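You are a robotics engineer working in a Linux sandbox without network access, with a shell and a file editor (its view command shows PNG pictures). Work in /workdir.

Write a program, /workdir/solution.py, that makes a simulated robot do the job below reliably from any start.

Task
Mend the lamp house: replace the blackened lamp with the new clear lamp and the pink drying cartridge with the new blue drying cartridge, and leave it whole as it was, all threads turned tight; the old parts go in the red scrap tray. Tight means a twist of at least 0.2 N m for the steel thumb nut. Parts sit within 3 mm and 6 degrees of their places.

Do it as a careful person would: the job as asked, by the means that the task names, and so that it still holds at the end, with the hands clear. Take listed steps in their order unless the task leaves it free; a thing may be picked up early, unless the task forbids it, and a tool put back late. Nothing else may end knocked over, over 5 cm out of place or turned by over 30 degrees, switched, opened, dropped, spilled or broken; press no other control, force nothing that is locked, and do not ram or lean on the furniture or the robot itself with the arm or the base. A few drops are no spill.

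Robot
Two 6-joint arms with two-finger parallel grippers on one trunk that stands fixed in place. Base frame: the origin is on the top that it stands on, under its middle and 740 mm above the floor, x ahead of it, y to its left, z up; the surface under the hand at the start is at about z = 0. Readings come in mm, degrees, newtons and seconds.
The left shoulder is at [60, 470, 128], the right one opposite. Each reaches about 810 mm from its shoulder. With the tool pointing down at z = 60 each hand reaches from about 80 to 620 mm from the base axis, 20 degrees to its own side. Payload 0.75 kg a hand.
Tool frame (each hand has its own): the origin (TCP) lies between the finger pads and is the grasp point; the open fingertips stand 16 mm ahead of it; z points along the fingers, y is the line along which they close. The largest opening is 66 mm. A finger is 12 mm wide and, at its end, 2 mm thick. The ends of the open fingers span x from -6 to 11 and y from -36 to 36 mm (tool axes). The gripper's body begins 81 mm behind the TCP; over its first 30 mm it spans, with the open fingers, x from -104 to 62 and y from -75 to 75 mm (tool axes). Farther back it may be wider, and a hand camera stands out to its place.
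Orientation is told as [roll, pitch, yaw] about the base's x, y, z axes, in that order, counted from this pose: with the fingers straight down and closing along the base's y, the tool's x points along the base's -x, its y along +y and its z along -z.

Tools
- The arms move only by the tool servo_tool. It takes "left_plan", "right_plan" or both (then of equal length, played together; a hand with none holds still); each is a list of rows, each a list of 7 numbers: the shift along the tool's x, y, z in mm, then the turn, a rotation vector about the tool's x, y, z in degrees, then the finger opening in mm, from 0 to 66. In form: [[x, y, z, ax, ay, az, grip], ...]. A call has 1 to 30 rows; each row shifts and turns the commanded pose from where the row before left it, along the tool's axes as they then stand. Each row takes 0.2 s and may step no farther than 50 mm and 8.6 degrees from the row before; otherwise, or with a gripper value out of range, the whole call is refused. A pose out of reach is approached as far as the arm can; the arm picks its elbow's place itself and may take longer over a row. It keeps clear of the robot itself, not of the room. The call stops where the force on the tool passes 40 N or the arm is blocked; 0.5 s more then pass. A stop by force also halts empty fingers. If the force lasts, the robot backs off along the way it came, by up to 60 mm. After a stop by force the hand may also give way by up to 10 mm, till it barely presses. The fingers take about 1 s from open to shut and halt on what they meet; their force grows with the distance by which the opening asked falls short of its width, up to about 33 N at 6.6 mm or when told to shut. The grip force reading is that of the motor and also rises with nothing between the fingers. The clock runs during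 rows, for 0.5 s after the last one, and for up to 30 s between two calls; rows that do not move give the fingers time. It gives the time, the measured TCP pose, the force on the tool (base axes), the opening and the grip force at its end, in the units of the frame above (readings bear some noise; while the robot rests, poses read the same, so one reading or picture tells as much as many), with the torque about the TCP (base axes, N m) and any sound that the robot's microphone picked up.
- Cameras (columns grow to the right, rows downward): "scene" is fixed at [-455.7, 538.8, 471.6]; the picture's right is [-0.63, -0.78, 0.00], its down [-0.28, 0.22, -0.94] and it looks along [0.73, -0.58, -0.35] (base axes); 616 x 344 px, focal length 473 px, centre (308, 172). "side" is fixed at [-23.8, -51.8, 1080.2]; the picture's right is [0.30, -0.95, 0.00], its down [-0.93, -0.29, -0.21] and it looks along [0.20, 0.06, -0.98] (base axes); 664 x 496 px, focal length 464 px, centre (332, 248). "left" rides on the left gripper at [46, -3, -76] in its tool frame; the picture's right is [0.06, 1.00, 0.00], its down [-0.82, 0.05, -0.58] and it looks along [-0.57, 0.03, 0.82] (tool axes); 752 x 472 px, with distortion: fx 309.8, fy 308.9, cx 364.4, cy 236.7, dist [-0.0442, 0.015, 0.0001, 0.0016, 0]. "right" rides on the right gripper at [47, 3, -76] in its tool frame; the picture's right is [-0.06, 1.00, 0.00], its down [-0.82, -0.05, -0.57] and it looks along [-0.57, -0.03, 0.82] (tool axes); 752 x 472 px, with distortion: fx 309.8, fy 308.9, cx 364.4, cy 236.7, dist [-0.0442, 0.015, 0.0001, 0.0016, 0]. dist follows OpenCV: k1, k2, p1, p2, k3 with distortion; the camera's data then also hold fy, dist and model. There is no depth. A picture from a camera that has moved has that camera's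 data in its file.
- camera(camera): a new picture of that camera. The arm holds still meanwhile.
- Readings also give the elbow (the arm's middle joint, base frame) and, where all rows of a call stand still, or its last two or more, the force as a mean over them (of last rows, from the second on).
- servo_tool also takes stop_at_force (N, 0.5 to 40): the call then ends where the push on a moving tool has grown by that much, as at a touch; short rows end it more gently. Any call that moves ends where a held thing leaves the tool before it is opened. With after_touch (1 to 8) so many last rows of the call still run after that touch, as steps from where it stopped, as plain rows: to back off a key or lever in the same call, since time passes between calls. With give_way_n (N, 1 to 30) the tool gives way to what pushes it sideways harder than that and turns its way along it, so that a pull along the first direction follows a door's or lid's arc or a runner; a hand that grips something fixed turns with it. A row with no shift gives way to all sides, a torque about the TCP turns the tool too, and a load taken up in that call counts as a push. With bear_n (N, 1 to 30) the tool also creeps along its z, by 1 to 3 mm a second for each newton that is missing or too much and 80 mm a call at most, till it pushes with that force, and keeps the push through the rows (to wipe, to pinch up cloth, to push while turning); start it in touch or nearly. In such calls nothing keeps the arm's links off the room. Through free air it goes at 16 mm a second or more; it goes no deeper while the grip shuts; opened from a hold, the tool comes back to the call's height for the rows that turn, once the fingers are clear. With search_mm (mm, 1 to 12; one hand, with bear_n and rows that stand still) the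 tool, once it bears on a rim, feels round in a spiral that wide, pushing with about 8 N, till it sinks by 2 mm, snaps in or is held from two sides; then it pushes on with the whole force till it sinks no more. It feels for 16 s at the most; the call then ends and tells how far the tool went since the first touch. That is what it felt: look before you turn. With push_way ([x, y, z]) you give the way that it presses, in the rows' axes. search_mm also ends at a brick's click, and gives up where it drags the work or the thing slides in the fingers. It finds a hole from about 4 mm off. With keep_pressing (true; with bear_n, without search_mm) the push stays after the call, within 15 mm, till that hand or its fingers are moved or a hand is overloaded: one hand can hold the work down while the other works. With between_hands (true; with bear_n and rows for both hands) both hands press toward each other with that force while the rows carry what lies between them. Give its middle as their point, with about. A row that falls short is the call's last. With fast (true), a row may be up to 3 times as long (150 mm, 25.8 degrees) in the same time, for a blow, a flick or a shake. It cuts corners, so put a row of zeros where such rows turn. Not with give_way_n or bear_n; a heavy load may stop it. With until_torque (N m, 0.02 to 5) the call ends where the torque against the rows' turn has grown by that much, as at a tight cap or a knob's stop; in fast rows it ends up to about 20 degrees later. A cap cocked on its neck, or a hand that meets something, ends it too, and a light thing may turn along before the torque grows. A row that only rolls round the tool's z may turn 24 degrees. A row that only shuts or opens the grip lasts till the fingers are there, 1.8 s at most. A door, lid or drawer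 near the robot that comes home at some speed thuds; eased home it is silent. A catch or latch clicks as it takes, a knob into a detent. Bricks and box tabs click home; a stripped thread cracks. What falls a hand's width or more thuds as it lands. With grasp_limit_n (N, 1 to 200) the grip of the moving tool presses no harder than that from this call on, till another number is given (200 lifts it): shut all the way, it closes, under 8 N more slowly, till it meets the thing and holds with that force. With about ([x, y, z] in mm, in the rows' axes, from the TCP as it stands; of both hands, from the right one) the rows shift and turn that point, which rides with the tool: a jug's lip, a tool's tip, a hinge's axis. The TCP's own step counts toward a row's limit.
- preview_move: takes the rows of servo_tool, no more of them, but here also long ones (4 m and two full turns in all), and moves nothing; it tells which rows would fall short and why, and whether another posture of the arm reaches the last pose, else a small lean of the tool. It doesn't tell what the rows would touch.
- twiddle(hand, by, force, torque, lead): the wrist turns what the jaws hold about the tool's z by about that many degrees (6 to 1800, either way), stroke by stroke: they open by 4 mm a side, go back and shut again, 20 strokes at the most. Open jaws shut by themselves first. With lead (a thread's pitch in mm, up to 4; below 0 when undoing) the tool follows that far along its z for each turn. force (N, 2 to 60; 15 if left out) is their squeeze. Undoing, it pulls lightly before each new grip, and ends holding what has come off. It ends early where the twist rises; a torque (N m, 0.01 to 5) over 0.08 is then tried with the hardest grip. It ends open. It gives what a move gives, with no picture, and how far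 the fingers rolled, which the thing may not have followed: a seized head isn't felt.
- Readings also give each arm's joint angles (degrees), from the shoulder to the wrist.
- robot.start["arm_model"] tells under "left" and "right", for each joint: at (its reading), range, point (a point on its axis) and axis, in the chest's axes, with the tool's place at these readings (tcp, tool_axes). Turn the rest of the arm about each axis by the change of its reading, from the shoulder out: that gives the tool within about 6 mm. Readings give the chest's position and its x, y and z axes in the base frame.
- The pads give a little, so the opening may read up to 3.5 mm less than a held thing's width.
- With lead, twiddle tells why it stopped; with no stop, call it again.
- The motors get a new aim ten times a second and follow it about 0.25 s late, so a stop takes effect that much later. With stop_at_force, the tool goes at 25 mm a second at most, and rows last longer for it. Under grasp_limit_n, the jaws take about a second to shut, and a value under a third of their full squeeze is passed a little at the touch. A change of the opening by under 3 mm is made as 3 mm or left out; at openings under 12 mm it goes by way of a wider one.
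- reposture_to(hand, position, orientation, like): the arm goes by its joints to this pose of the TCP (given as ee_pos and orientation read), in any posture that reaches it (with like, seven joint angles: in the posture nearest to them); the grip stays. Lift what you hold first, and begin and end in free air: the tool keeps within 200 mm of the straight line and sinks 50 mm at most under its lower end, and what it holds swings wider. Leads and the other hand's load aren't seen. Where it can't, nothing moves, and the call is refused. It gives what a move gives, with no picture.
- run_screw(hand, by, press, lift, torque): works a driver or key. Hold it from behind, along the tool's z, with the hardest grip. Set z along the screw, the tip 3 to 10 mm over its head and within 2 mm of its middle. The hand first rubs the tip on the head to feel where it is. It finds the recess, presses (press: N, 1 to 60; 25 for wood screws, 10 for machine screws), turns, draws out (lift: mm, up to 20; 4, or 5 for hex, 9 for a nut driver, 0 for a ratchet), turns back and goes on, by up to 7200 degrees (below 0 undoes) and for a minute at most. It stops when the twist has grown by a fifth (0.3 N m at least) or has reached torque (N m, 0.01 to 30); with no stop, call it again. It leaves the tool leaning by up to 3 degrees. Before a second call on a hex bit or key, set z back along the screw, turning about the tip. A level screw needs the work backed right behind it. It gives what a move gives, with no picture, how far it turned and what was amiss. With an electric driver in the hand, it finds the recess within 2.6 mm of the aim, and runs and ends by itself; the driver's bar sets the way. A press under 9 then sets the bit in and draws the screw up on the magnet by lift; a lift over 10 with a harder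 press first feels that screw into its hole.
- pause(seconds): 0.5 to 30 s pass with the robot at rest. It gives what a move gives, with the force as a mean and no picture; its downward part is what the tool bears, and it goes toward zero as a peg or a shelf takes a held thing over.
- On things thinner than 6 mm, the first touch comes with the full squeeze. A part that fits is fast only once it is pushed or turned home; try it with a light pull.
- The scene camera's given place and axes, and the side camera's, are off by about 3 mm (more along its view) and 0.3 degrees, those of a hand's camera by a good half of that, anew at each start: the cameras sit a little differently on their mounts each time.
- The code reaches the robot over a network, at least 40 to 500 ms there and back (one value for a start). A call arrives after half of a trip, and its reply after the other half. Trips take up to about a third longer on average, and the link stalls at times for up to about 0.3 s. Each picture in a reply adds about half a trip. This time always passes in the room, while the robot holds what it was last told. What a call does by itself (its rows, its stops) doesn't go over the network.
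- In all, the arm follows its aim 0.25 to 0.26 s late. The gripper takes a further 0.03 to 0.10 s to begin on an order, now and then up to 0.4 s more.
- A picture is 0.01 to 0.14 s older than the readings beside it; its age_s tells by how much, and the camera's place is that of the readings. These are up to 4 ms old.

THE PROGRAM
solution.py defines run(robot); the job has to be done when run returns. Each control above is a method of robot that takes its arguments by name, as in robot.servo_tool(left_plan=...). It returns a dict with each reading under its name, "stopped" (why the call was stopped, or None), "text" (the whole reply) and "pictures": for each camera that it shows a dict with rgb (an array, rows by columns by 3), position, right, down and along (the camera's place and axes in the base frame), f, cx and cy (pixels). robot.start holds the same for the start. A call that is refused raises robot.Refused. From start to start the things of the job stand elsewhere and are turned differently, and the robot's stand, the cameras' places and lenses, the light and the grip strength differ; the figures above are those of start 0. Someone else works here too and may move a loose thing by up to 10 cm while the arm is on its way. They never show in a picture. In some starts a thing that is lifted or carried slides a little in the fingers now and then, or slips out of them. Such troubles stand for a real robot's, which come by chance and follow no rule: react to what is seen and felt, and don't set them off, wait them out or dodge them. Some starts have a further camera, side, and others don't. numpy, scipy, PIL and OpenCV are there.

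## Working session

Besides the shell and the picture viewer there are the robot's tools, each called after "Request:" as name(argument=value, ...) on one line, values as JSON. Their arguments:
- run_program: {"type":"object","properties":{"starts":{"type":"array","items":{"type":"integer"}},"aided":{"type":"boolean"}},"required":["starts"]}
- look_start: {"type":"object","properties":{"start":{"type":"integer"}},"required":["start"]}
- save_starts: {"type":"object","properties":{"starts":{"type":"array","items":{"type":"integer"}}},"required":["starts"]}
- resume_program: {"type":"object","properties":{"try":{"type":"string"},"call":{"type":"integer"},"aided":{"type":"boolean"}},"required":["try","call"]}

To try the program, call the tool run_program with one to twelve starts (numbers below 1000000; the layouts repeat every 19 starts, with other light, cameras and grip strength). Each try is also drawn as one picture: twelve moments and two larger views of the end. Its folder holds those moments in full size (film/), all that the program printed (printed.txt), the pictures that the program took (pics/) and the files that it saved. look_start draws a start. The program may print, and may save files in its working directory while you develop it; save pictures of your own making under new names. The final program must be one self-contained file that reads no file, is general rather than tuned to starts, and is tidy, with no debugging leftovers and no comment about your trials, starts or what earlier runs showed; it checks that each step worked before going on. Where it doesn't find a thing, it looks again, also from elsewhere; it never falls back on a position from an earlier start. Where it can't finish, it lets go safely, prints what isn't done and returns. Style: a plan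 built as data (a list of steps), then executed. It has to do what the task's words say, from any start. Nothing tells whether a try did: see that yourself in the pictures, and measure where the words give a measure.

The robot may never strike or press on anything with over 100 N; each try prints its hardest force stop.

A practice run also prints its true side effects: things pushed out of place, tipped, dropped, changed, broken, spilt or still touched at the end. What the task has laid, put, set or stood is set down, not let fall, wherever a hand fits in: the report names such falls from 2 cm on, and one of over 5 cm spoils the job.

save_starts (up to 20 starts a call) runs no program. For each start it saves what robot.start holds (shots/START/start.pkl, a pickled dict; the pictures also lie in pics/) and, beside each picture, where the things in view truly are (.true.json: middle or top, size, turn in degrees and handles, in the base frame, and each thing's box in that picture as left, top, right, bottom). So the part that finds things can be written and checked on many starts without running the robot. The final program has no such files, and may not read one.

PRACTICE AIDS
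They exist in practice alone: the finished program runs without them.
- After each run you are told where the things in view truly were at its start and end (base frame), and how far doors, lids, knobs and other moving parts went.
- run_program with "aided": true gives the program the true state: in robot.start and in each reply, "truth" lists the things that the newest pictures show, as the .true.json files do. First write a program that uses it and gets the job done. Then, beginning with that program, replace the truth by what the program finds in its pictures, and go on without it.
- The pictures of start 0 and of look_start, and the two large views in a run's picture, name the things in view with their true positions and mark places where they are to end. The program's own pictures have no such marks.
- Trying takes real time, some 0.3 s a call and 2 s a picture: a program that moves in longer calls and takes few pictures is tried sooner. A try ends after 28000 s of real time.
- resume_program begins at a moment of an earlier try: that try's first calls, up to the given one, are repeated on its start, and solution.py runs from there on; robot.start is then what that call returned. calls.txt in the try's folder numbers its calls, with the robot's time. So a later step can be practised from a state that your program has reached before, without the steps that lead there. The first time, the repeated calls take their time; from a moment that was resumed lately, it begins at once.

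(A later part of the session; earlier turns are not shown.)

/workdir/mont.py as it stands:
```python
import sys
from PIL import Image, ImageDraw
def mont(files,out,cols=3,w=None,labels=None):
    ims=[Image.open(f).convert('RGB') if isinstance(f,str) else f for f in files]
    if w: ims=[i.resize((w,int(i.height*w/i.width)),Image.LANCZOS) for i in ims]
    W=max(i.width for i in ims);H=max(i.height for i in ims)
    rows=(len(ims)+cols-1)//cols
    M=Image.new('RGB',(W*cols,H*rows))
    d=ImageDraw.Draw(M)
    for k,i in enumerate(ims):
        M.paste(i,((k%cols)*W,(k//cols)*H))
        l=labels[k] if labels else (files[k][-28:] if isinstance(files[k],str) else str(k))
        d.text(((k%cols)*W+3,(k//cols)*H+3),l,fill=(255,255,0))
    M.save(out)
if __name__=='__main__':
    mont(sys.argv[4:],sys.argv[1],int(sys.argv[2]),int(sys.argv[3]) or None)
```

```bash
cd /workdir/runs/003_start3; ls . pics; cut -c1-420 printed.txt; head -5 calls.txt | cut -c1-300
```

```text
.:
calls.txt
film
film.png
pics
printed.txt
solution.py

pics:
000_left.json
000_left.png
000_right.json
000_right.png
000_scene.json
000_scene.png
000_side.json
000_side.png
006_left.json
006_left.png
007_side.json
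007_side.png
008_scene.json
008_scene.png
010_left.json
010_left.png
012_left.json
012_left.png
042_left.json
042_left.png
045_left.json
045_left.png
/workdir/runs/003_start3 True 3.13.15 (main, Aug  5 2026, 12:25:43) [GCC 15.3.0] 2
['Refused', 'start']
dict_keys(['stopped', 'text', 'time_s', 'left_ee_pos', 'left_orientation', 'left_force', 'left_ft_torque', 'left_gripper_width', 'left_gripper_force', 'left_joint angles', 'left_elbow', 'right_ee_pos', 'right_orientation', 'right_force', 'right_ft_torque', 'right_gripper_width', 'right_gripper_force', 'right_joint angles', 'right_elbow', 'chest position', 'chest axes', 'truth', 'pictures', 'arm_model'])
[{'name': 'lamp house base', 'centre': [175.0, 71.0, 52.0], 'size': [170.0, 110.0, 105.0], 'yaw': -64.0, 'tilt': 0, 'foot_top_z': [0.0, 105.0]}, {'name': 'lamp hood', 'centre': [180.0, 73.0, 75.0], 'size': [130.0, 58.0, 90.0], 'yaw': -64.0, 'tilt': 0, 'foot_top_z': [30.0, 120.0]}, {'name': 'blue drying cartridge', 'centre': [257.0, -110.0, 10.0], 'size': [20.0, 20.0, 48.0], 'yaw': 161.0, 'tilt': 90, 'foot_top_z': [0.
cmd [250. 141. 260.] err [ 2.2 -1.9 -2.1] [ 0.5 -0.  -0.2] [4.6, -7.6, 3.4] 1.3 None [] 0.72
time_s: 1.3
left_ee_pos: [252.2, 139.1, 257.9]
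left_orientation: [0.5, 0.0, -0.2]
left_force: [4.6, -7.6, 3.4]
left_ft_torque: [-0.07, 0.0, -0.08]
left_gripper_width: 66.0
left_gripper_force: 0.1
left_joint angles: [60.0, 5.3, 0.0, 77.7, -0.2, 97.5, 59.7]
left_elbow: [103.2, 394.9, 421.0]
right_ee_pos: [330.9, -120.1, 262.8]
right_orientation: [-0.7, 0.6, 0.4]
right_force: [3.9, 5.6, 5.4]
right_ft_torque: [-0.07, 0.08, 0.0]
right_gripper_width: 66.0
right_gripper_force: 0.0
right_joint angles: [52.2, 19.1, 0.0, 57.4, 0.1, 104.6, 51.8]
right_elbow: [153.8, -347.9, 392.1]
left joints allow a turn about the tool's z of: [230.0, -110.0]
chest position: [0.2, 0.2, 128.1]
chest axes: [[1.0, 0.0, 0.0], [0.0, 1.0, 0.0], [0.0, 0.0, 1.0]]
dict_keys(['stopped', 'text', 'time_s', 'left_ee_pos', 'left_orientation', 'left_force', 'left_ft_torque', 'left_gripper_width', 'left_gripper_force', 'left_joint angles', 'left_elbow', 'right_ee_pos', 'right_orientation', 'right_force', 'right_ft_torque', 'right_gripper_width', 'right_gripper_force', 'right_joint angles', 'right_elbow', "left joints allow a turn about the tool's z of", 'chest position', 'chest axes'
cmd [250. 141. 260.] err [ 1.8 -1.3 -1.8] [ 0.6 -0.  -0.2] [4.8, -7.1, 3.2] 2.1 None [] 0.41
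cmd [250. 141. 260.] err [ 1.8 -1.3 -1.8] [ 0.6 -0.  -0.2] [4.0, -5.6, 2.9] 3.0 None [] 0.43
cmd [180.  73. 260.] err [-1.   2.6  0.1] [ 0.4 -0.4  0.6] [-2.8, 7.1, -4.0] 5.6 None [] 1.27
taken
cmd [180.  73. 200.] err [ 0.  -1.  -1.8] [ 0.5 -0.3  0.2] [0.9, -6.1, 1.5] 7.2 None [] 0.57
cmd [180.  73. 160.] err [-0.1 -0.4  4.2] [-0.3 -0.6  0.1] [-0.1, -0.9, 2.3] 8.5 None [] 0.55
cmd [181.  73. 160.] err [-1.  -0.2  3.7] [-0.3 -0.6  0.1] [-0.3, -0.8, 2.2] 9.6 None [] 0.46
cmd [182.  73. 160.] err [-1.8  0.   3.1] [-0.2 -0.5  0. ] [-0.3, 1.7, 1.2] 10.4 None [] 0.43
cmd [183.  73. 160.] err [-2.4  0.2  3. ] [-0.2 -0.5  0. ] [-1.9, 2.2, 0.4] 11.2 None [] 0.44
cmd [184.  73. 160.] err [-1.6  0.5  2.7] [-0.2 -0.5  0. ] [-0.9, 0.4, 1.0] 12.2 None [] 0.59
cmd [185.  73. 160.] err [-1.8  0.9  2.3] [ 0.  -0.5  0. ] [-1.9, 3.0, 0.4] 13.0 None [] 0.41
cmd [186.  73. 160.] err [-1.9  1.2  2.3] [ 0.  -0.5  0. ] [-2.0, 4.6, -0.6] 13.8 None [] 0.42
cmd [185.  73. 160.] err [-0.7  0.9  2.3] [-0.1 -0.6  0. ] [-0.7, 1.0, 1.5] 14.7 None [] 0.4
cmd [184.  73. 160.] err [0.3 0.9 2.2] [-0.1 -0.6  0. ] [-0.5, 2.2, 0.9] 15.5 None [] 0.42
cmd [183.  73. 160.] err [1.3 0.9 2.1] [-0.1 -0.6  0. ] [-0.4, 1.5, 1.0] 16.3 None [] 0.42
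cmd [182.  73. 160.] err [1.9 0.8 2.1] [-0.1 -0.6  0. ] [-0.5, 1.8, 1.0] 17.1 None [] 0.56
cmd [181.  73. 160.] err [2.  0.7 1.9] [-0.1 -0.6 -0.1] [0.1, 0.6, 1.2] 18.0 None [] 0.42
cmd [180.  73. 160.] err [2.1 0.5 1.7] [-0.1 -0.6 -0.1] [0.3, -0.3, 1.6] 18.8 None [] 0.42
cmd [180.  73. 161.] err [2.1 0.5 0.6] [ 0.  -0.5 -0.1] [1.7, -0.1, 0.5] 19.6 None [] 0.41
cmd [180.  73. 162.] err [ 1.7  1.  -0.3] [ 0.1 -0.5 -0.1] [1.4, -0.1, -0.1] 20.5 None [] 0.41
cmd [180.  73. 163.] err [ 1.7  1.8 -1.3] [ 0.3 -0.4 -0.1] [0.3, 1.7, -0.9] 21.3 None [] 0.41
cmd [180.  73. 164.] err [ 1.3  2.2 -2.3] [ 0.5 -0.4 -0.1] [0.4, 2.3, -2.5] 22.2 None [] 0.42
cmd [180.  73. 165.] err [ 1.   2.5 -3. ] [ 0.6 -0.4 -0.1] [-1.5, 4.8, -3.2] 23.0 None [] 0.58
cmd [180.  73. 166.] err [ 1.1  2.1 -2.4] [ 0.6 -0.4 -0.1] [-1.4, 4.9, -2.9] 23.8 None [] 0.41
cmd [180.  73. 165.] err [ 1.1  2.  -1.3] [ 0.6 -0.4 -0.1] [0.1, 1.1, -1.1] 24.7 None [] 0.41
cmd [180.  73. 164.] err [ 1.2  1.7 -0.6] [ 0.4 -0.5 -0.1] [0.3, 0.6, 0.3] 25.5 None [] 0.4
cmd [180.  73. 163.] err [1.3 1.2 0.4] [ 0.3 -0.4 -0.1] [0.0, 0.9, 0.4] 26.3 None [] 0.41
cmd [180.  73. 162.] err [1.6 0.7 1.6] [ 0.1 -0.5 -0.1] [-0.2, -0.1, 1.1] 27.1 None [] 0.4
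cmd [180.  73. 161.] err [ 1.7 -0.4  2.2] [-0.1 -0.6 -0.1] [0.6, -3.1, 2.4] 28.0 None [] 0.4
cmd [180.  73. 160.] err [1.6 0.  2.2] [-0.1 -0.6 -0.1] [1.0, -2.9, 2.7] 28.8 None [] 0.55
cmd [159. 117. 160.] err [ 3.1 -0.7 -3.2] [ 0.6 -0.4 -0.4] [2.7, -6.6, 1.9] 32.0 None [] 1.44
cmd [159. 117. 160.] err [ 2.2 -0.6 -2.6] [ 0.3 -0.5 -0.4] [1.9, -6.9, 1.6] 33.7 None [] 0.72
{'stopped': None, 'text': "left hand would fall short: row 6, 7 (row 6: the arm would meet the robot's body; short by 11.0 mm and 0.0 degrees; no clear posture reaches the last pose from here)", 'left hand would fall short': "row 6, 7 (row 6: the arm would meet the robot's body; short by 11.0 mm and 0.0 degrees; no clear posture reaches the last pose from here)", 'truth': [{'name': 'lamp house base', 'centre': [175.0
{'stopped': None, 'text': 'left hand would fall short: row 8, 9, 10, 11, 12, 13, 14, 15, 16, 17, 18 (row 8: the arm is stretched; short by 21.0 mm and 0.0 degrees; no clear posture reaches the last pose from here)', 'left hand would fall short': 'row 8, 9, 10, 11, 12, 13, 14, 15, 16, 17, 18 (row 8: the arm is stretched; short by 21.0 mm and 0.0 degrees; no clear posture reaches the last pose from here)', 'truth': [{'
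1 1.3 s servo_tool
2 2.1 s servo_tool
3 3.0 s servo_tool
4 5.6 s servo_tool
5 5.7 s camera
```

```bash
cd /workdir; R=runs/003_start3/pics; python3 mont.py v/a.png 2 0 $R/006_left.png $R/010_left.png $R/012_left.png $R/042_left.png $R/045_left.png $R/008_scene.png
```

```text
(no output)
```

View /workdir/v/a.png

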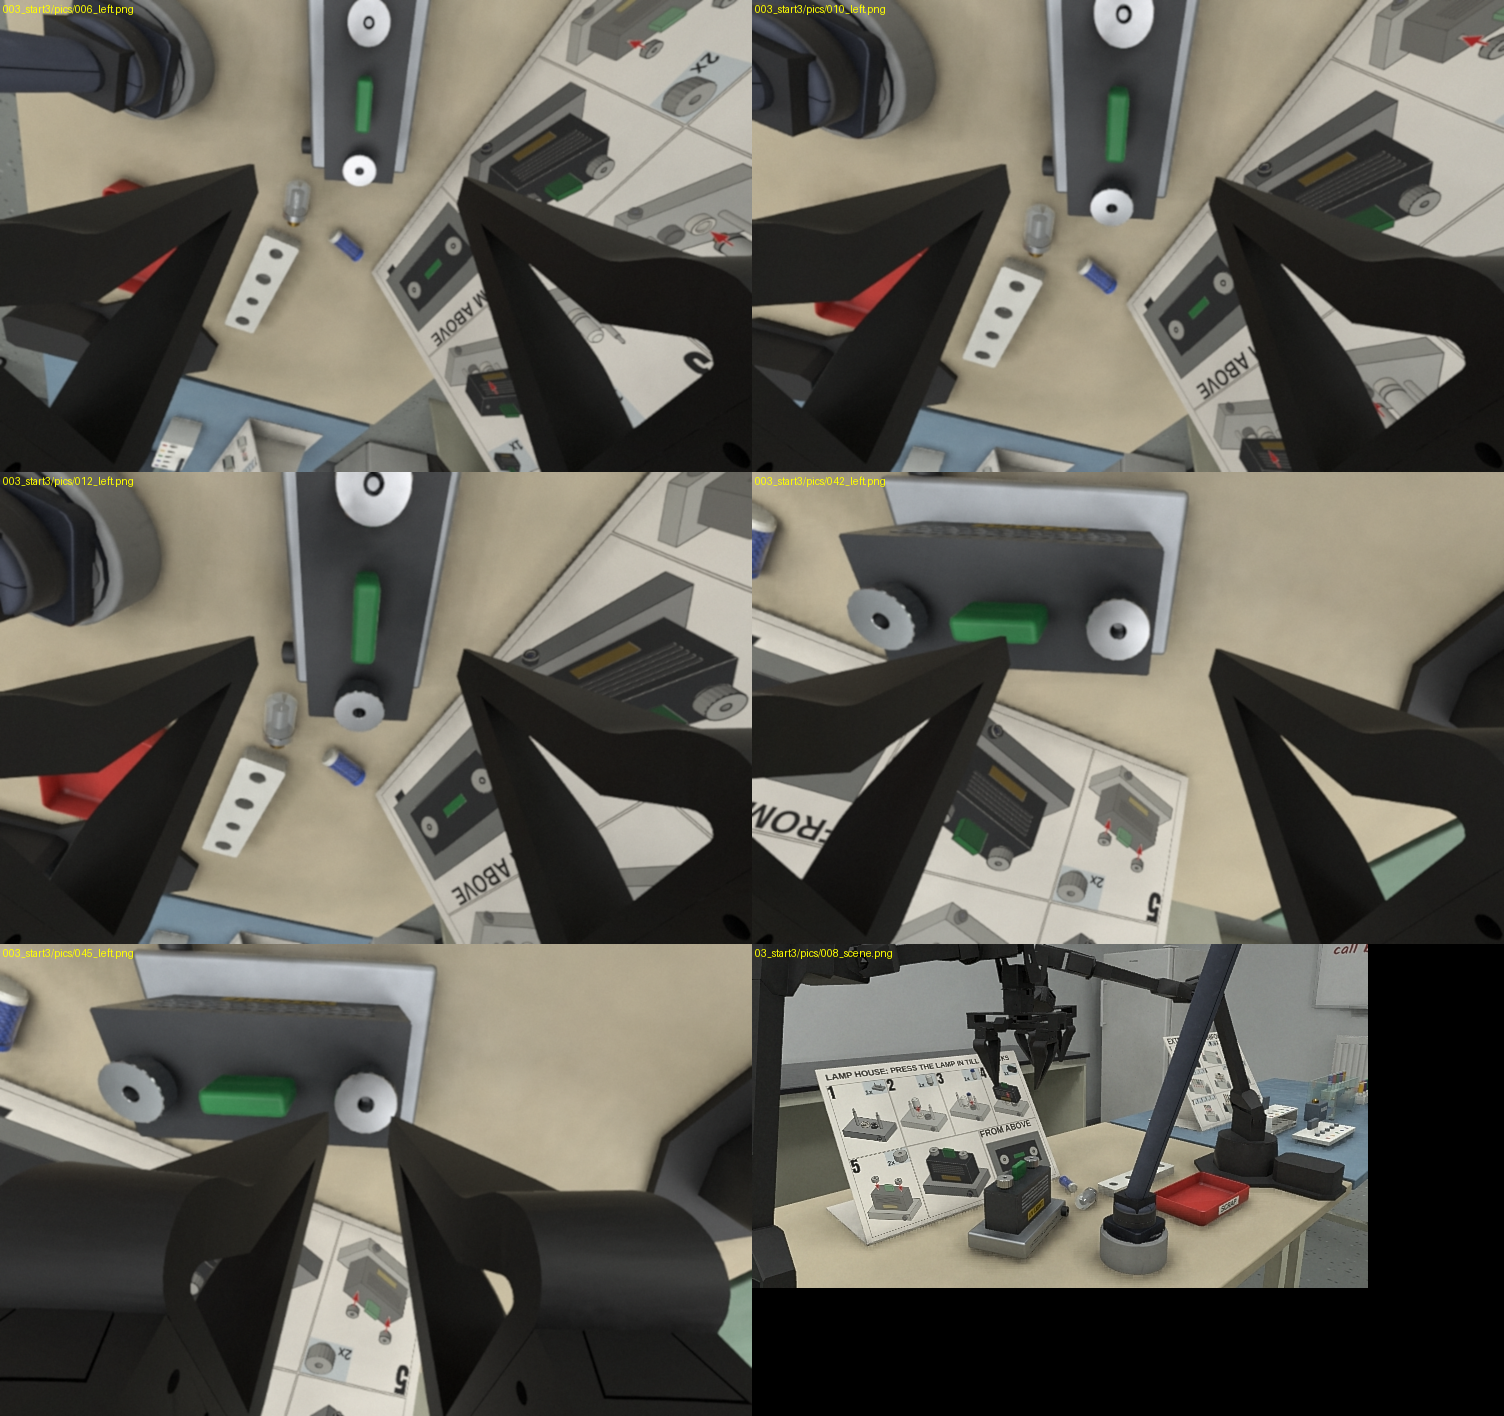

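```bash
cd /workdir; R=runs/003_start3/pics; python3 -c "
from PIL import Image
a=Image.open('$R/042_left.png').crop((70,0,470,240)).resize((1600,960),Image.BICUBIC)
a.save('v/a.png')
"
```

```text
(no output)
```

View /workdir/v/a.png

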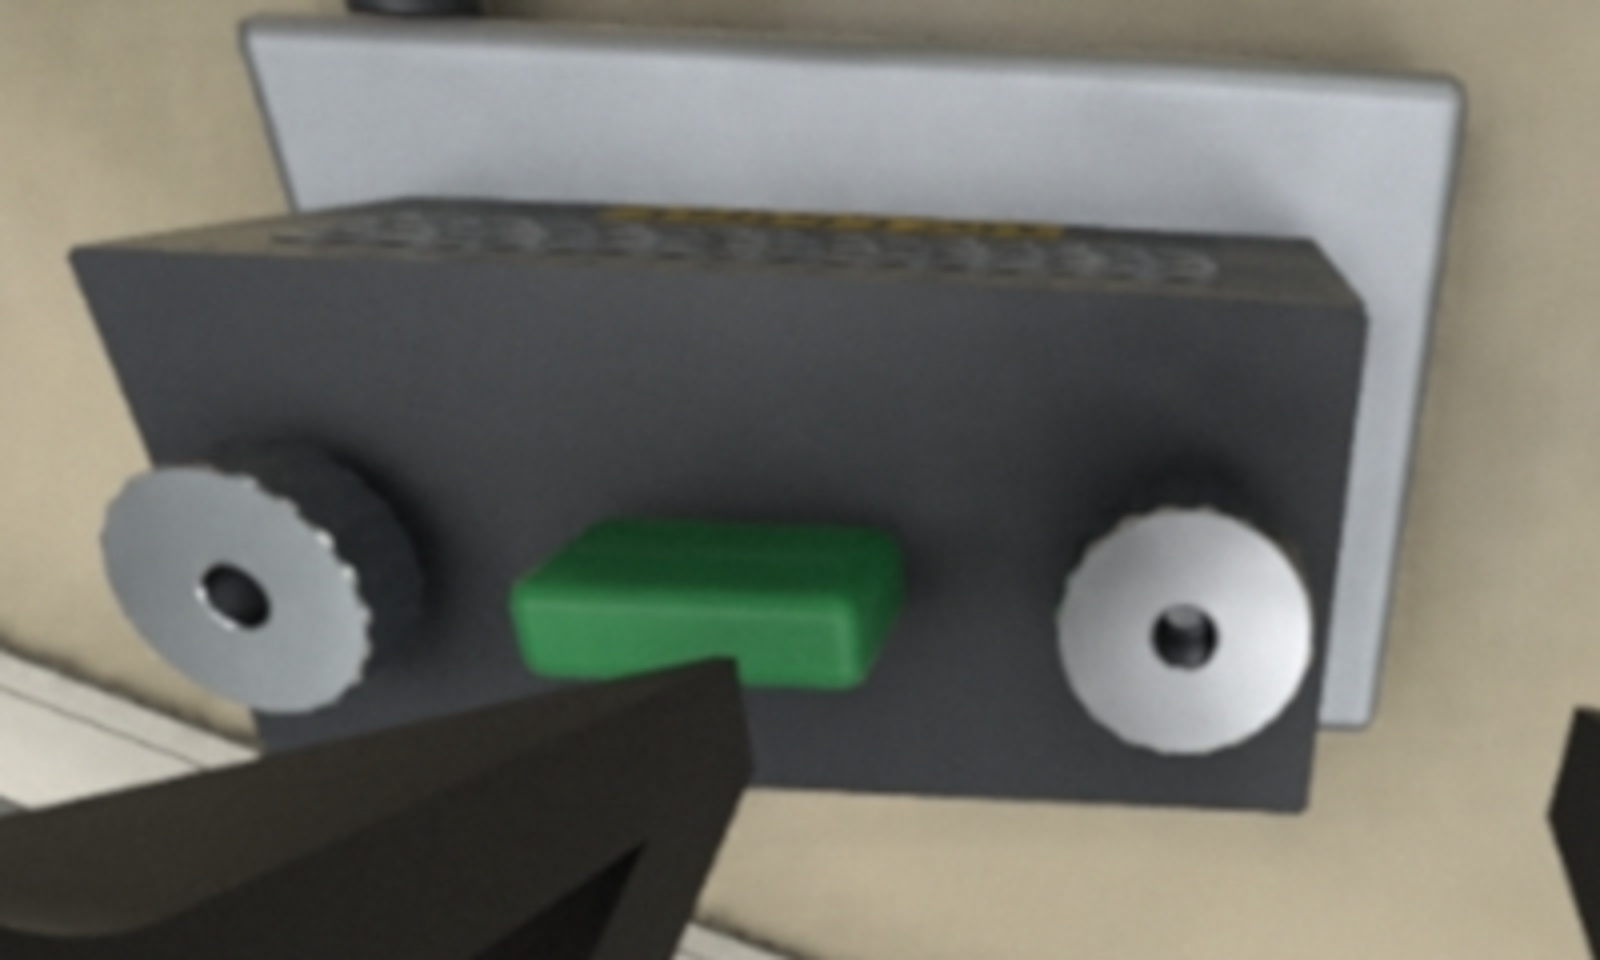

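```bash
cd /workdir; mkdir -p src; cat > src/a_geom.py <<'E'
import cv2
import numpy as np
from scipy.spatial.transform import Rotation

DOWN = np.diag([-1.0, 1.0, -1.0])
X, Y, Z = np.eye(3)


def unit(v):
    v = np.asarray(v, float)
    return v / (np.linalg.norm(v, axis=-1, keepdims=True) + 1e-12)


def turn(vector):
    """Rotation matrix of a rotation vector in degrees."""
    return cv2.Rodrigues(np.radians(np.asarray(vector, float)))[0]


def turn_of(R):
    return Rotation.from_matrix(R).as_rotvec(degrees=True)


def pose(p=(0, 0, 0), R=np.eye(3)):
    T = np.eye(4)
    T[:3, :3], T[:3, 3] = R, p
    return T


def flat(x, y, yaw=0.0, z=0.0):
    return pose((x, y, z), turn(Z * yaw))


def inv(T):
    return pose(-T[:3, :3].T @ T[:3, 3], T[:3, :3].T)


def carry(T, points):
    return np.asarray(points, float) @ T[:3, :3].T + T[:3, 3]


def shifted(T, by):
    return pose(T[:3, 3] + np.asarray(by, float), T[:3, :3])


def heading(v):
    return float(np.degrees(np.arctan2(v[1], v[0])))


def wrap(angle):
    return (angle + 180.0) % 360.0 - 180.0


def angle_between(a, b):
    return float(np.degrees(np.arccos(np.clip(unit(a) @ unit(b), -1, 1))))


def gap(A, B):
    """Distance in mm and angle in degrees between two poses."""
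    return (float(np.linalg.norm(A[:3, 3] - B[:3, 3])),
            float(np.linalg.norm(turn_of(A[:3, :3].T @ B[:3, :3]))))


def between(A, B, t):
    R = A[:3, :3] @ turn(t * turn_of(A[:3, :3].T @ B[:3, :3]))
    return pose(A[:3, 3] + t * (B[:3, 3] - A[:3, 3]), R)


def squared(R):
    u, _, v = np.linalg.svd(R)
    return u @ v
E
cat > dev.py <<'E'
import json,pickle,glob,sys,os
import numpy as np, cv2
from PIL import Image
def load_pic(path):
    d=json.load(open(path[:-4]+'.json')); d['rgb']=np.array(Image.open(path).convert('RGB')); return d
def source(parts=None):
    fs=sorted(glob.glob('/workdir/src/*.py'))
    if parts: fs=[f for f in fs if os.path.basename(f)[0] in parts]
    return fs
def load(g,parts=None):
    for f in source(parts): exec(compile(open(f).read(),f,'exec'),g)
E
cat > t1.py <<'E'
from dev import *
load(globals(),'a')
C=np.array([46,-3,-76.]);Rc=squared(np.array([[0.0564,0.9983,0],[-.82,.05,-.58],[-.57,.03,.82]]).T)
d=pickle.load(open('shots/3/start.pkl','rb'))
for s in range(6):
  d=pickle.load(open(f'shots/{s}/start.pkl','rb'))
  for h in('left','right'):
    p=d['pictures'][h]
    T=pose(d[h+'_ee_pos'],Rotation.from_euler('xyz',d[h+'_orientation'],degrees=True).as_matrix()@DOWN)
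    Tc=pose(p['position'],squared(np.array([p['right'],p['down'],p['along']]).T))
    M=inv(T)@Tc
    K=np.array([[p['f'],0,p['cx']],[0,p['fy'],p['cy']],[0,0,1]])
    P=carry(inv(M),[[6,-33,16],[-6,-33,16],[6,33,16],[-6,33,16]])
    uv=cv2.projectPoints(P,np.zeros(3),np.zeros(3),K,p['dist'])[0][:,0]
    print(s,h,M[:3,3].round(1),turn_of(M[:3,:3]).round(2),uv.round(1).tolist())
ims=[]
for s in range(6):
  for h in('left','right'):
    ims.append(Image.open(f'shots/{s}/pics/000_{h}.png').crop((220,150,510,230)).resize((870,240),Image.BICUBIC))
from mont import mont
mont(ims,'v/a.png',2)
E
python3 t1.py
```

```text
0 left [ 45.8  -3.1 -76.4] [-27.96 -26.36  83.63] [[262.8, 167.8], [267.2, 201.1], [468.4, 179.3], [459.8, 211.2]]
0 right [ 45.9   2.3 -75.8] [-26.77 -28.41  90.18] [[262.5, 180.4], [270.9, 212.3], [469.2, 168.9], [464.6, 202.4]]
1 left [ 46.7  -3.9 -76.3] [-28.09 -26.4   83.71] [[265.5, 170.5], [269.7, 203.5], [470.2, 181.5], [461.5, 213.1]]
1 right [ 46.9   1.9 -76. ] [-26.86 -28.45  90.18] [[264.6, 182.3], [272.8, 214.0], [470.0, 171.0], [465.3, 204.0]]
2 left [ 47.2  -2.9 -76.2] [-28.03 -26.48  83.58] [[262.8, 171.6], [267.2, 204.4], [467.2, 183.0], [458.7, 214.5]]
2 right [ 47.4   3.2 -75.6] [-26.8  -28.55  90.14] [[261.2, 184.3], [269.7, 215.8], [466.4, 173.1], [461.9, 206.1]]
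3 left [ 47.1  -3.2 -76.2] [-28.06 -26.4   83.63] [[263.2, 171.6], [267.5, 204.5], [467.7, 182.8], [459.2, 214.3]]
3 right [ 46.9   2.5 -76. ] [-26.8  -28.44  90.14] [[262.7, 182.6], [271.1, 214.2], [467.9, 171.4], [463.3, 204.5]]
4 left [ 47.2  -2.5 -76.2] [-28.04 -26.51  83.61] [[261.5, 171.2], [266.0, 204.1], [466.1, 182.5], [457.6, 214.1]]
4 right [ 46.7   3.3 -75.7] [-26.77 -28.6   90.16] [[260.8, 182.2], [269.3, 213.8], [466.6, 170.8], [462.1, 204.0]]
5 left [ 45.9  -2.  -76.2] [-28.17 -26.54  83.59] [[259.0, 166.7], [263.7, 200.1], [465.2, 178.1], [456.8, 210.2]]
5 right [ 45.7   3.6 -75.7] [-26.96 -28.62  90.1 ] [[258.4, 178.7], [267.2, 210.7], [465.6, 167.3], [461.1, 200.8]]
```

View /workdir/v/a.png

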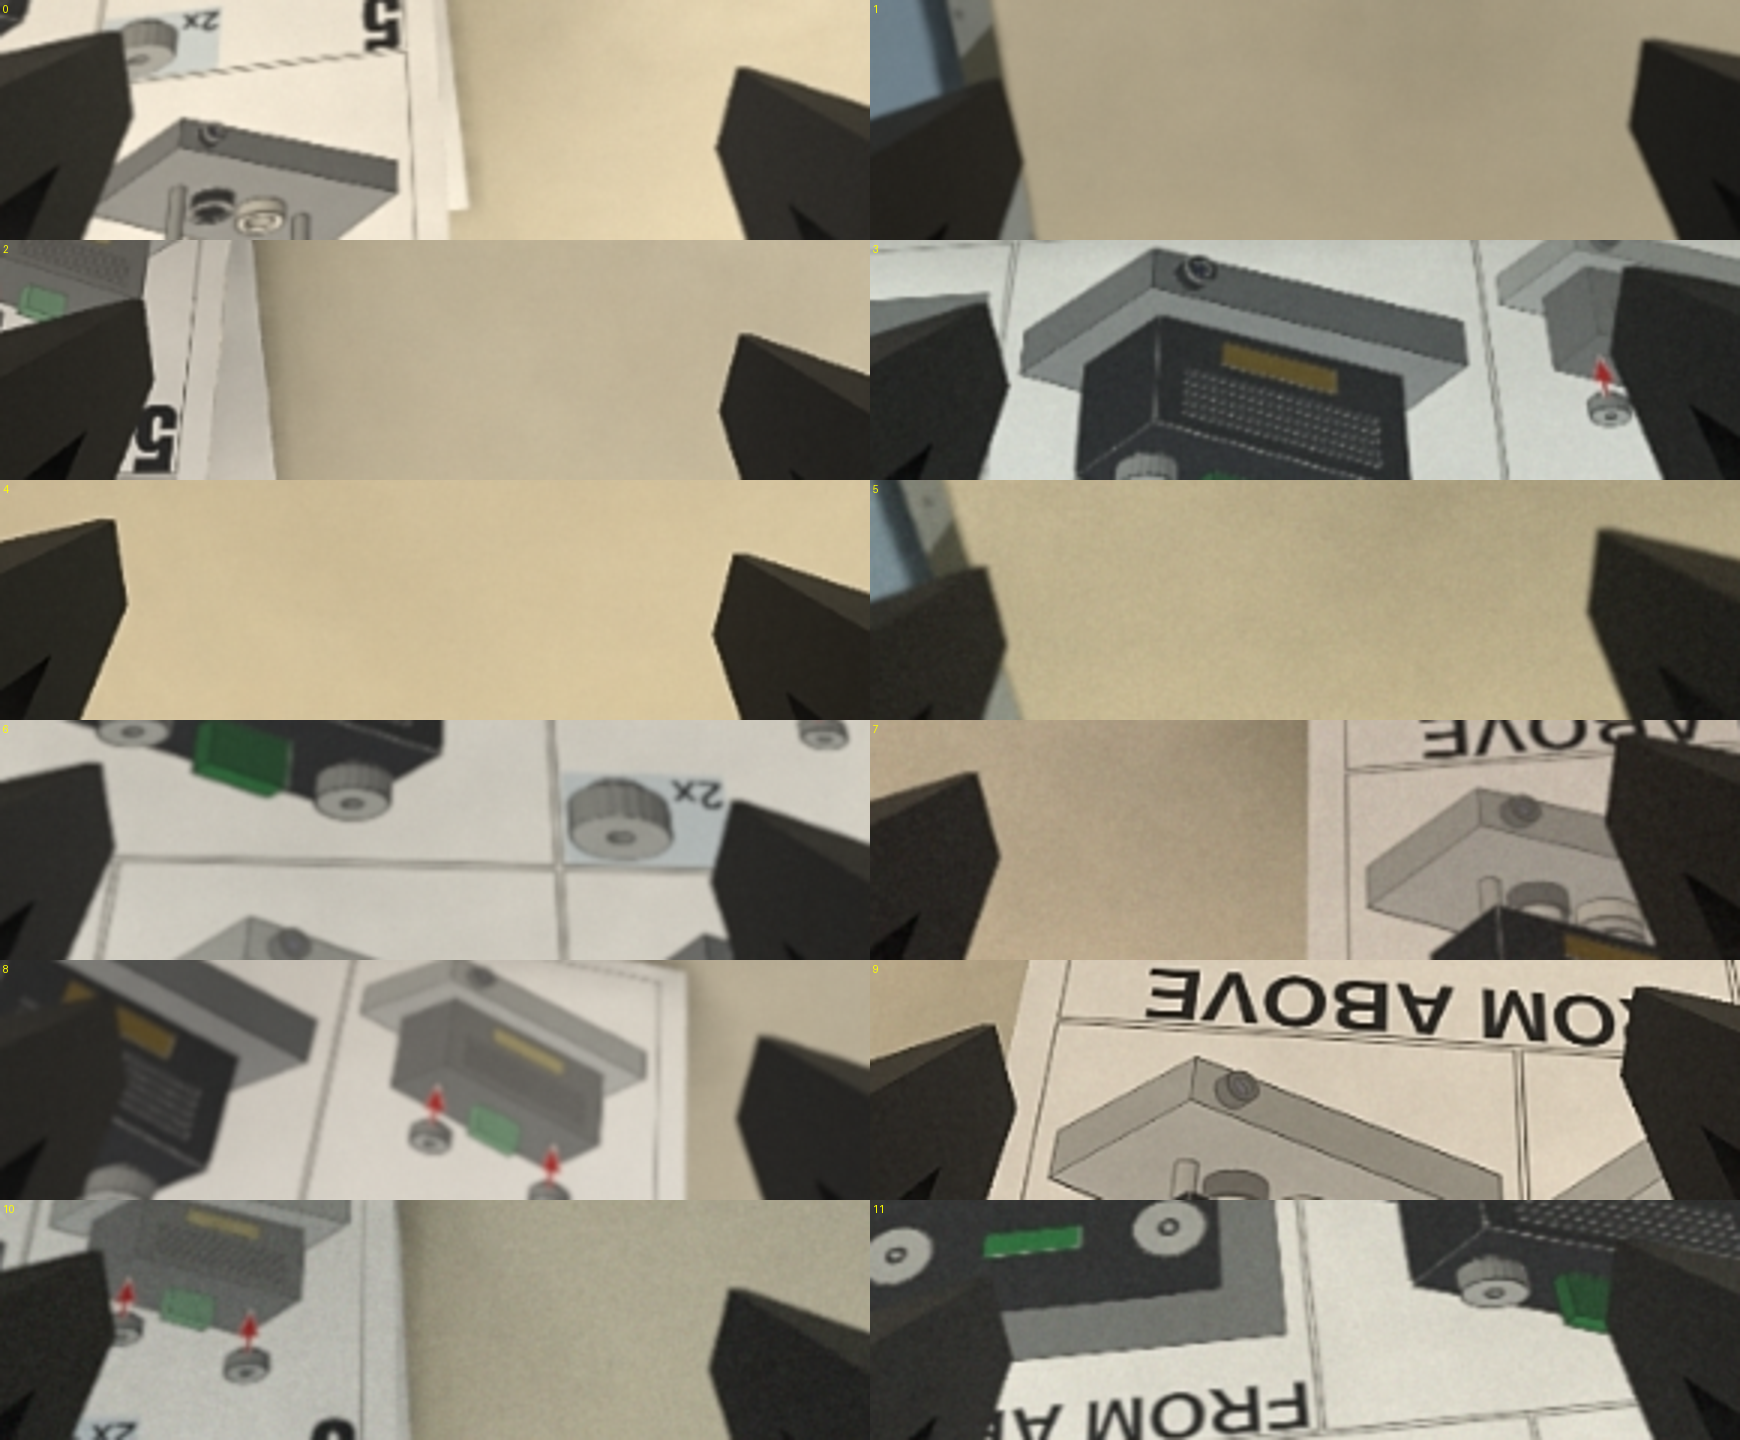

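```bash
cd /workdir; cat > src/b_vision.py <<'E'


# ------------------------------------------------------------------ pictures and edge models

# How the colour changes across an edge, from outside to inside, as weights on red, green, blue.
TONES = {"light": (0.33, 0.34, 0.33), "dark": (-0.33, -0.34, -0.33), "green": (-1.0, 1.5, -0.5),
         "cool": (-1.6, 0.0, 1.6), "blue": (-1.0, -0.3, 1.0), "red": (1.0, -1.0, -0.3),
         "brass": (1.0, 0.3, -1.3), "any": (0.33, 0.34, 0.33)}
TONE_NAMES = list(TONES)
TONE_WEIGHTS = np.array(list(TONES.values()), np.float32)
ANY = TONE_NAMES.index("any")


class View:
    """A picture with its lens and its camera's pose."""

    def __init__(self, picture):
        self.rgb = np.ascontiguousarray(picture["rgb"][..., :3])
        self.h, self.w = self.rgb.shape[:2]
        self.f = np.array([picture["f"], picture.get("fy") or picture["f"]], float)
        self.c = np.array([picture["cx"], picture["cy"]], float) - 0.5
        dist = picture.get("dist")
        self.dist = np.zeros(5) if dist is None else np.asarray(dist, float)
        axes = np.array([picture["right"], picture["down"], picture["along"]], float).T
        self.T = pose(picture["position"], squared(axes))
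        self.smooth = cv2.GaussianBlur(self.rgb.astype(np.float32), (0, 0), 0.7)
        self.hidden = np.zeros((self.h, self.w), np.uint8)

    @property
    def eye(self):
        return self.T[:3, 3]

    def project(self, points):
        q = (np.asarray(points, float) - self.eye) @ self.T[:3, :3]
        depth = np.maximum(q[..., 2], 1e-3)
        x, y = np.clip(q[..., 0] / depth, -3, 3), np.clip(q[..., 1] / depth, -3, 3)
        k1, k2, p1, p2, k3 = self.dist
        r2 = x * x + y * y
        radial = 1 + r2 * (k1 + r2 * (k2 + r2 * k3))
        bent = np.stack([x * radial + 2 * p1 * x * y + p2 * (r2 + 2 * x * x),
                         y * radial + p1 * (r2 + 2 * y * y) + 2 * p2 * x * y], -1)
        return bent * self.f + self.c

    def rays(self, pixels):
        K = np.array([[self.f[0], 0, self.c[0]], [0, self.f[1], self.c[1]], [0, 0, 1]])
        xy = cv2.undistortPoints(np.asarray(pixels, float).reshape(-1, 1, 2), K, self.dist)[:, 0]
        return unit(np.c_[xy, np.ones(len(xy))] @ self.T[:3, :3].T)

    def on_level(self, pixels, z):
        rays = self.rays(pixels)
        return self.eye + rays * ((z - self.eye[2]) / np.minimum(rays[:, 2], -1e-3))[:, None]

    def shows(self, pixels, margin=2):
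        u, v = pixels[..., 0], pixels[..., 1]
        inside = (u >= margin) & (v >= margin) & (u < self.w - 1 - margin) & (v < self.h - 1 - margin)
        col, row = np.clip(u, 0, self.w - 1).astype(int), np.clip(v, 0, self.h - 1).astype(int)
        return inside & (self.hidden[row, col] == 0)

    def colours(self, pixels):
        pixels = np.asarray(pixels, np.float32)
        grid = pixels.reshape(-1, pixels.shape[-2], 2) if pixels.ndim > 2 else pixels[None]
        found = cv2.remap(self.smooth, grid[..., 0], grid[..., 1], cv2.INTER_LINEAR,
                          borderMode=cv2.BORDER_REPLICATE)
        return found.reshape(pixels.shape[:-1] + (3,))

    def outline(self, points):
        """Mask of the convex outline of some points."""
        mask = np.zeros((self.h, self.w), np.uint8)
        hull = cv2.convexHull(np.round(self.project(points)).astype(np.int32))
        return cv2.fillConvexPoly(mask, hull, 1)

    def hide(self, points, grow=3):
        self.hidden |= cv2.dilate(self.outline(points), np.ones((2 * grow + 1,) * 2, np.uint8))


class Shape:
    """The edges of a thing in its own frame, and the solids that may hide them."""

    def __init__(self, step=2.5):
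        self.step, self.fixed, self.rods, self.blocks, self.drums, self.boxes = step, [], [], [], [], []

    def __add__(self, other):
        both = Shape(self.step)
        for name in ("fixed", "rods", "blocks", "drums", "boxes"):
            setattr(both, name, getattr(self, name) + getattr(other, name))
        return both

    def _rows(self, points, along, out, tone):
        points = np.asarray(points, float)
        fill = np.ones((len(points), 1))
        return np.c_[points, fill * along, fill * out, fill * TONE_NAMES.index(tone)]

    def _line(self, a, b, out, tone):
        a, b = np.asarray(a, float), np.asarray(b, float)
        n = max(2, int(np.linalg.norm(b - a) / self.step))
        return self._rows(a + np.outer((np.arange(n) + 0.5) / n, b - a), unit(b - a), np.asarray(out, float), tone)

    def line(self, a, b, out, tone):
        self.fixed.append(self._line(a, b, out, tone))
        return self

    def ring(self, x, y, z, radius, tone):
        n = max(14, int(2 * np.pi * radius / self.step * 1.5))
        t = np.arange(n) * 2 * np.pi / n
        out = np.c_[np.cos(t), np.sin(t), 0 * t]
        self.fixed.append(self._rows((x, y, z) + radius * out, np.cross(Z, out), out, tone))
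        return self

    def rod(self, x, y, z0, z1, radius, tone=None, solid=True):
        """An upright cylinder; with a tone, its two flanks are edges."""
        if tone:
            self.rods.append((x, y, z0, z1, radius, tone))
        if solid:
            self.drums.append((x, y, z0, z1, radius))
        return self

    def box(self, low, high, tone=None, fillet=0.0):
        """A box; with a tone, its silhouette is an edge."""
        low, high = np.asarray(low, float), np.asarray(high, float)
        if tone:
            self.boxes.append((low, high, tone, fillet))
        self.blocks.append((low + 0.6 * fillet, high - 0.6 * fillet))
        return self

    def _silhouettes(self, eye):
        for x, y, z0, z1, radius, tone in self.rods:
            away = np.array([eye[0] - x, eye[1] - y, 0.0])
            distance = np.linalg.norm(away)
            if distance > 1.2 * radius:
                for side in (-1, 1):
                    out = turn(Z * side * np.degrees(np.arccos(radius / distance))) @ away / distance
                    yield self._line((x, y, z0) + radius * out, (x, y, z1) + radius * out, out, tone)
        for low, high, tone, fillet in self.boxes:
            middle, half = (low + high) / 2, (high - low) / 2
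            for i, j, k in ((0, 1, 2), (1, 2, 0), (2, 0, 1)):
                for a, b in ((1, 1), (1, -1), (-1, 1), (-1, -1)):
                    na, nb, along = np.eye(3)[j] * a, np.eye(3)[k] * b, np.eye(3)[i]
                    centre = middle + na * (half[j] - fillet) + nb * (half[k] - fillet)
                    da, db = (eye - centre) @ na - fillet, (eye - centre) @ nb - fillet
                    if da * db < 0:
                        out = unit(na * abs(db) + nb * abs(da))
                        reach = along * (half[i] - fillet - 1)
                        yield self._line(centre + fillet * out - reach, centre + fillet * out + reach, out, tone)

    def _covered(self, points, eye):
        way = eye - points
        start = points + unit(way) * 1.2
        way = np.where(np.abs(way) < 1e-6, 1e-6, way)
        covered = np.zeros(len(points), bool)
        for low, high in self.blocks:
            a, b = (low + 0.25 - start) / way, (high - 0.25 - start) / way
            covered |= np.maximum(np.minimum(a, b).max(1), 0) < np.minimum(np.maximum(a, b).min(1), 1)
        for x, y, z0, z1, radius in self.drums:
            off = start[:, :2] - (x, y)
            a, b = (way[:, :2] ** 2).sum(1), (off * way[:, :2]).sum(1)
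            root = np.sqrt(np.maximum(b * b - a * ((off ** 2).sum(1) - (radius - 0.25) ** 2), 0))
            s, t = (z0 + 0.25 - start[:, 2]) / way[:, 2], (z1 - 0.25 - start[:, 2]) / way[:, 2]
            enter = np.maximum(np.maximum((-b - root) / a, np.minimum(s, t)), 0)
            covered |= enter < np.minimum(np.minimum((-b + root) / a, np.maximum(s, t)), 1)
        return covered

    def edges(self, view, T):
        """Edge points that the view should show: own coordinates, pixels, outward normals, tones."""
        eye = carry(inv(T), view.eye)
        rows = np.vstack(self.fixed + list(self._silhouettes(eye)) + [np.zeros((0, 10))])
        rows = rows[~self._covered(rows[:, :3], eye)]
        at = view.project(carry(T, rows[:, :3]))
        along = view.project(carry(T, rows[:, :3] + 0.2 * rows[:, 3:6])) - at
        out = view.project(carry(T, rows[:, :3] + 0.2 * rows[:, 6:9])) - at
        normal = unit(along) @ [[0, 1], [-1, 0]]
        normal *= np.where((normal * out).sum(1) < 0, -1, 1)[:, None]
        keep = view.shows(at)
        return rows[keep, :3], at[keep], normal[keep], rows[keep, 9].astype(int)


def edge_strength(view, at, normal, tones, offsets):
    """Contrast of the expected kind, at offsets along each edge's normal."""
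    spots = at[:, None] + normal[:, None] * np.asarray(offsets, float)[None, :, None]
    inner, outer = view.colours(spots - normal[:, None]), view.colours(spots + normal[:, None])
    strength = np.einsum("nkc,nc->nk", inner - outer, TONE_WEIGHTS[tones])
    strength[tones == ANY] = np.abs(strength[tones == ANY])
    return strength * view.shows(spots, 1)


def nearest_edges(view, at, normal, tones, reach):
    """Offset along the normal to the best edge in reach, and that edge's strength."""
    offsets = np.arange(-reach - 0.5, reach + 0.75, 0.5)
    strength = edge_strength(view, at, normal, tones, offsets)
    left, mid, right = strength[:, :-2], strength[:, 1:-1], strength[:, 2:]
    peaks = np.where((mid >= left) & (mid > right), np.maximum(mid, 0), 0)
    best = np.argmax(np.sqrt(peaks) * np.exp(-0.5 * (offsets[1:-1] / reach) ** 2), 1)
    each = np.arange(len(at))
    a, b, c = left[each, best], mid[each, best], right[each, best]
    fine = np.clip(0.25 * (a - c) / np.minimum(a - 2 * b + c, -1e-6), -0.25, 0.25)
    return offsets[1:-1][best] + fine, peaks[each, best]


def nudged(T, step):
    return T @ pose(step[:3], turn(step[3:]))


class Fit:
    """A pose, the share of its edges that the pictures bear out, and their number."""

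    def __init__(self, T, share=0.0, count=0, spread=None):
        self.T, self.share, self.count, self.spread = T, share, count, spread


def fit_shape(views, shape, guess, sigma, reaches=(6, 4, 3, 2, 2), start=None):
    """Pull a shape onto the pictures' edges; sigma is the doubt about the guess in its own axes."""
    T = guess if start is None else start
    prior = np.diag(1 / np.square(np.asarray(sigma, float)))
    fit = Fit(T)
    for reach in reaches:
        found = []
        for view in views:
            points, at, normal, tones = shape.edges(view, T)
            if len(points):
                offset, strength = nearest_edges(view, at, normal, tones, reach)
                found.append((view, points, at + normal * offset[:, None], normal, strength))
        if not found:
            return Fit(T)
        strength = np.concatenate([f[4] for f in found])
        trust = np.clip((strength - 4) / 16, 0, 1)

        def misses(S):
            return np.concatenate([((v.project(carry(S, p)) - goal) * n).sum(1) for v, p, goal, n, _ in found])

        miss = misses(T)
        slopes = np.stack([(misses(nudged(T, 0.01 * e)) - miss) / 0.01 for e in np.eye(6)], 1)
        off = inv(guess) @ T
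        off = np.r_[off[:3, 3], turn_of(off[:3, :3])]
        step = np.zeros(6)
        for scale in reach * np.array([0.8, 0.5, 0.35, 0.3]):
            weight = trust / (1 + ((miss + slopes @ step) / scale) ** 2) ** 2 / (0.8 * reach)
            normal_matrix = slopes.T @ (slopes * weight[:, None]) + prior
            step = -np.linalg.solve(normal_matrix, slopes.T @ (weight * miss) + prior @ off)
        T = nudged(T, step)
        good = (np.abs(miss + slopes @ step) < 1.2) & (strength > 7)
        fit = Fit(T, float(good.mean()), int(good.sum()), np.sqrt(np.diag(np.linalg.inv(normal_matrix))))
    return fit


def best_shifts(view, shape, T, reach, count=3):
    """The shifts in the picture, up to reach pixels, under which the shape's edges match best."""
    _, at, normal, tones = shape.edges(view, T)
    size = 2 * reach + 1
    score = np.zeros((size, size), np.float32)
    soft = cv2.GaussianBlur(view.smooth, (0, 0), 1.2)
    slopes = {}
    for tone in set(tones):
        level = soft @ TONE_WEIGHTS[tone]
        slopes[tone] = [np.pad(cv2.Sobel(level, cv2.CV_32F, *d) * (view.hidden == 0) / 4, reach)
                        for d in ((1, 0), (0, 1))]
    for (u, v), n, tone in zip(np.round(at).astype(int), normal.astype(np.float32), tones):
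        du, dv = (s[v:v + size, u:u + size] for s in slopes[tone])
        across, along = -(du * n[0] + dv * n[1]), np.abs(du * n[1] - dv * n[0])
        score += np.clip((np.abs(across) if tone == ANY else across) - along, 0, 14)
    shifts = []
    for _ in range(count):
        v, u = np.unravel_index(np.argmax(score), score.shape)
        shifts.append(np.array([u - reach, v - reach], float))
        cv2.circle(score, (int(u), int(v)), 6, -1, -1)
    return (at.mean(0) if len(at) else view.c), shifts


def seek_shape(view, shape, guess, sigma, reach, level=False):
    """Fit a shape that may lie up to reach pixels from where it is expected."""
    middle, shifts = best_shifts(view, shape, guess, reach)
    fits = []
    for shift in shifts:
        if level:
            a, b = view.on_level([middle, middle + shift], guess[2, 3])
            start = shifted(guess, b - a)
        else:
            a, b = view.rays([middle, middle + shift])
            swing = pose(view.eye, turn(np.degrees(np.cross(a, b)))) @ pose(-view.eye)
            start = swing @ guess
        fits.append(fit_shape([view], shape, guess, sigma, (9, 7, 5, 4, 3, 2, 2), start))
    return max(fits, key=lambda fit: fit.count * fit.share)
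E
cat >> dev.py <<'E'
def draw(view,items,scale=2,crop=None,g=None):
    """items: list of (shape,T)"""
    im=cv2.resize(view.rgb,None,fx=scale,fy=scale,interpolation=cv2.INTER_CUBIC)
    if view.hidden.any():
        cs,_=cv2.findContours(cv2.resize(view.hidden,None,fx=scale,fy=scale,interpolation=cv2.INTER_NEAREST),cv2.RETR_LIST,cv2.CHAIN_APPROX_SIMPLE)
        cv2.drawContours(im,cs,-1,(0,160,255),1)
    for k,(shape,T) in enumerate(items):
        _,at,n,t=shape.edges(view,T)
        for a in at:
            q=(a+0.5)*scale-0.5
            cv2.circle(im,(int(round(q[0])),int(round(q[1]))),1,[(255,0,0),(255,255,0),(0,255,255),(255,0,255)][k%4],-1)
    im=Image.fromarray(im)
    return im.crop([int(c*scale) for c in crop]) if crop else im
from mont import mont
E
cat > t2.py <<'E'
from dev import *
load(globals(),'ab')
import time
def house(q):
    s=Shape()
    s.box((-q['bl'],-q['bw'],0),(q['bl'],q['bw'],30),'cool',q['bf'])
    s.box((-q['hl'],-q['hw'],30),(q['hl'],q['hw'],q['hz']),'dark')
    s.box((-q['gl'],-q['gw'],q['hz']-2),(q['gl'],q['gw'],q['gz']),'green',2)
    for x in(-48,48):
        s.ring(x,0,q['nz'],q['nr'],'light').ring(x,0,q['nz'],q['nh'],'dark').rod(x,0,96,q['nz'],q['nr'])
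    return s
q=dict(bl=85,bw=50,bf=3,hl=65,hw=29,hz=96,gl=17,gw=5,gz=120,nz=113,nr=12.7,nh=3.4)
def fingers(view,Tt,w):
    for s in(-1,1):
        P=np.array([[7,0,15],[-6,0,15],[7,3,15],[-6,3,15],[27,0,-40],[27,25,-40],[-25,0,-60],[-25,25,-60],[25,30,-60],[25,0,-60]],float)
        P[:,1]=s*(P[:,1]+w/2)
        view.hide(carry(Tt,P))
M=pose((47,-3,-76),turn([-28.06,-26.4,83.63]))
if __name__=='__main__':
  R='runs/003_start3/pics/'
  ims=[]
  for n,w in(('006',66),('010',66),('012',66),('042',66),('045',20)):
    v=View(load_pic(R+n+'_left.png')); Tt=v.T@inv(M); fingers(v,Tt,w)
    T0=flat(180,73,-64); t=time.time()
    f=seek_shape(v,house(q),T0,[15,15,15,4,4,4],40)
    E=T0@inv(f.T); Tr=E@Tt
    print(n,round(f.share,2),f.count,f.spread.round(2),'tcp err',(Tr[:3,3]-Tt[:3,3]).round(1),'rot',turn_of(E[:3,:3]).round(2),time.time()-t)
    ims.append(draw(v,[(house(q),f.T)],2,(60,0,500,280)))
  mont(ims[1:],'v/a.png',2)
E
python3 t2.py
```

```text
006 0.94 366 [0.87 0.23 0.57 0.13 0.45 0.1 ] tcp err [ 0.9 -1.2  0.6] rot [-0.35  0.03 -0.19] 0.10003280639648438
010 0.84 304 [0.65 0.19 0.37 0.11 0.33 0.08] tcp err [ 0.7 -0.9  0.8] rot [-0.42 -0.06 -0.22] 0.09429621696472168
012 0.8 283 [0.51 0.16 0.26 0.1  0.25 0.08] tcp err [ 0.8 -0.4  0.3] rot [-0.57 -0.17 -0.2 ] 0.08802032470703125
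042 0.76 312 [0.14 0.12 0.16 0.09 0.09 0.07] tcp err [-1.9 -0.6  0.1] rot [-0.48  0.09 -0.19] 0.09327387809753418
045 0.78 316 [0.14 0.12 0.17 0.09 0.09 0.07] tcp err [-1.9 -0.7  0.1] rot [-0.52  0.15 -0.12] 0.09436416625976562
```

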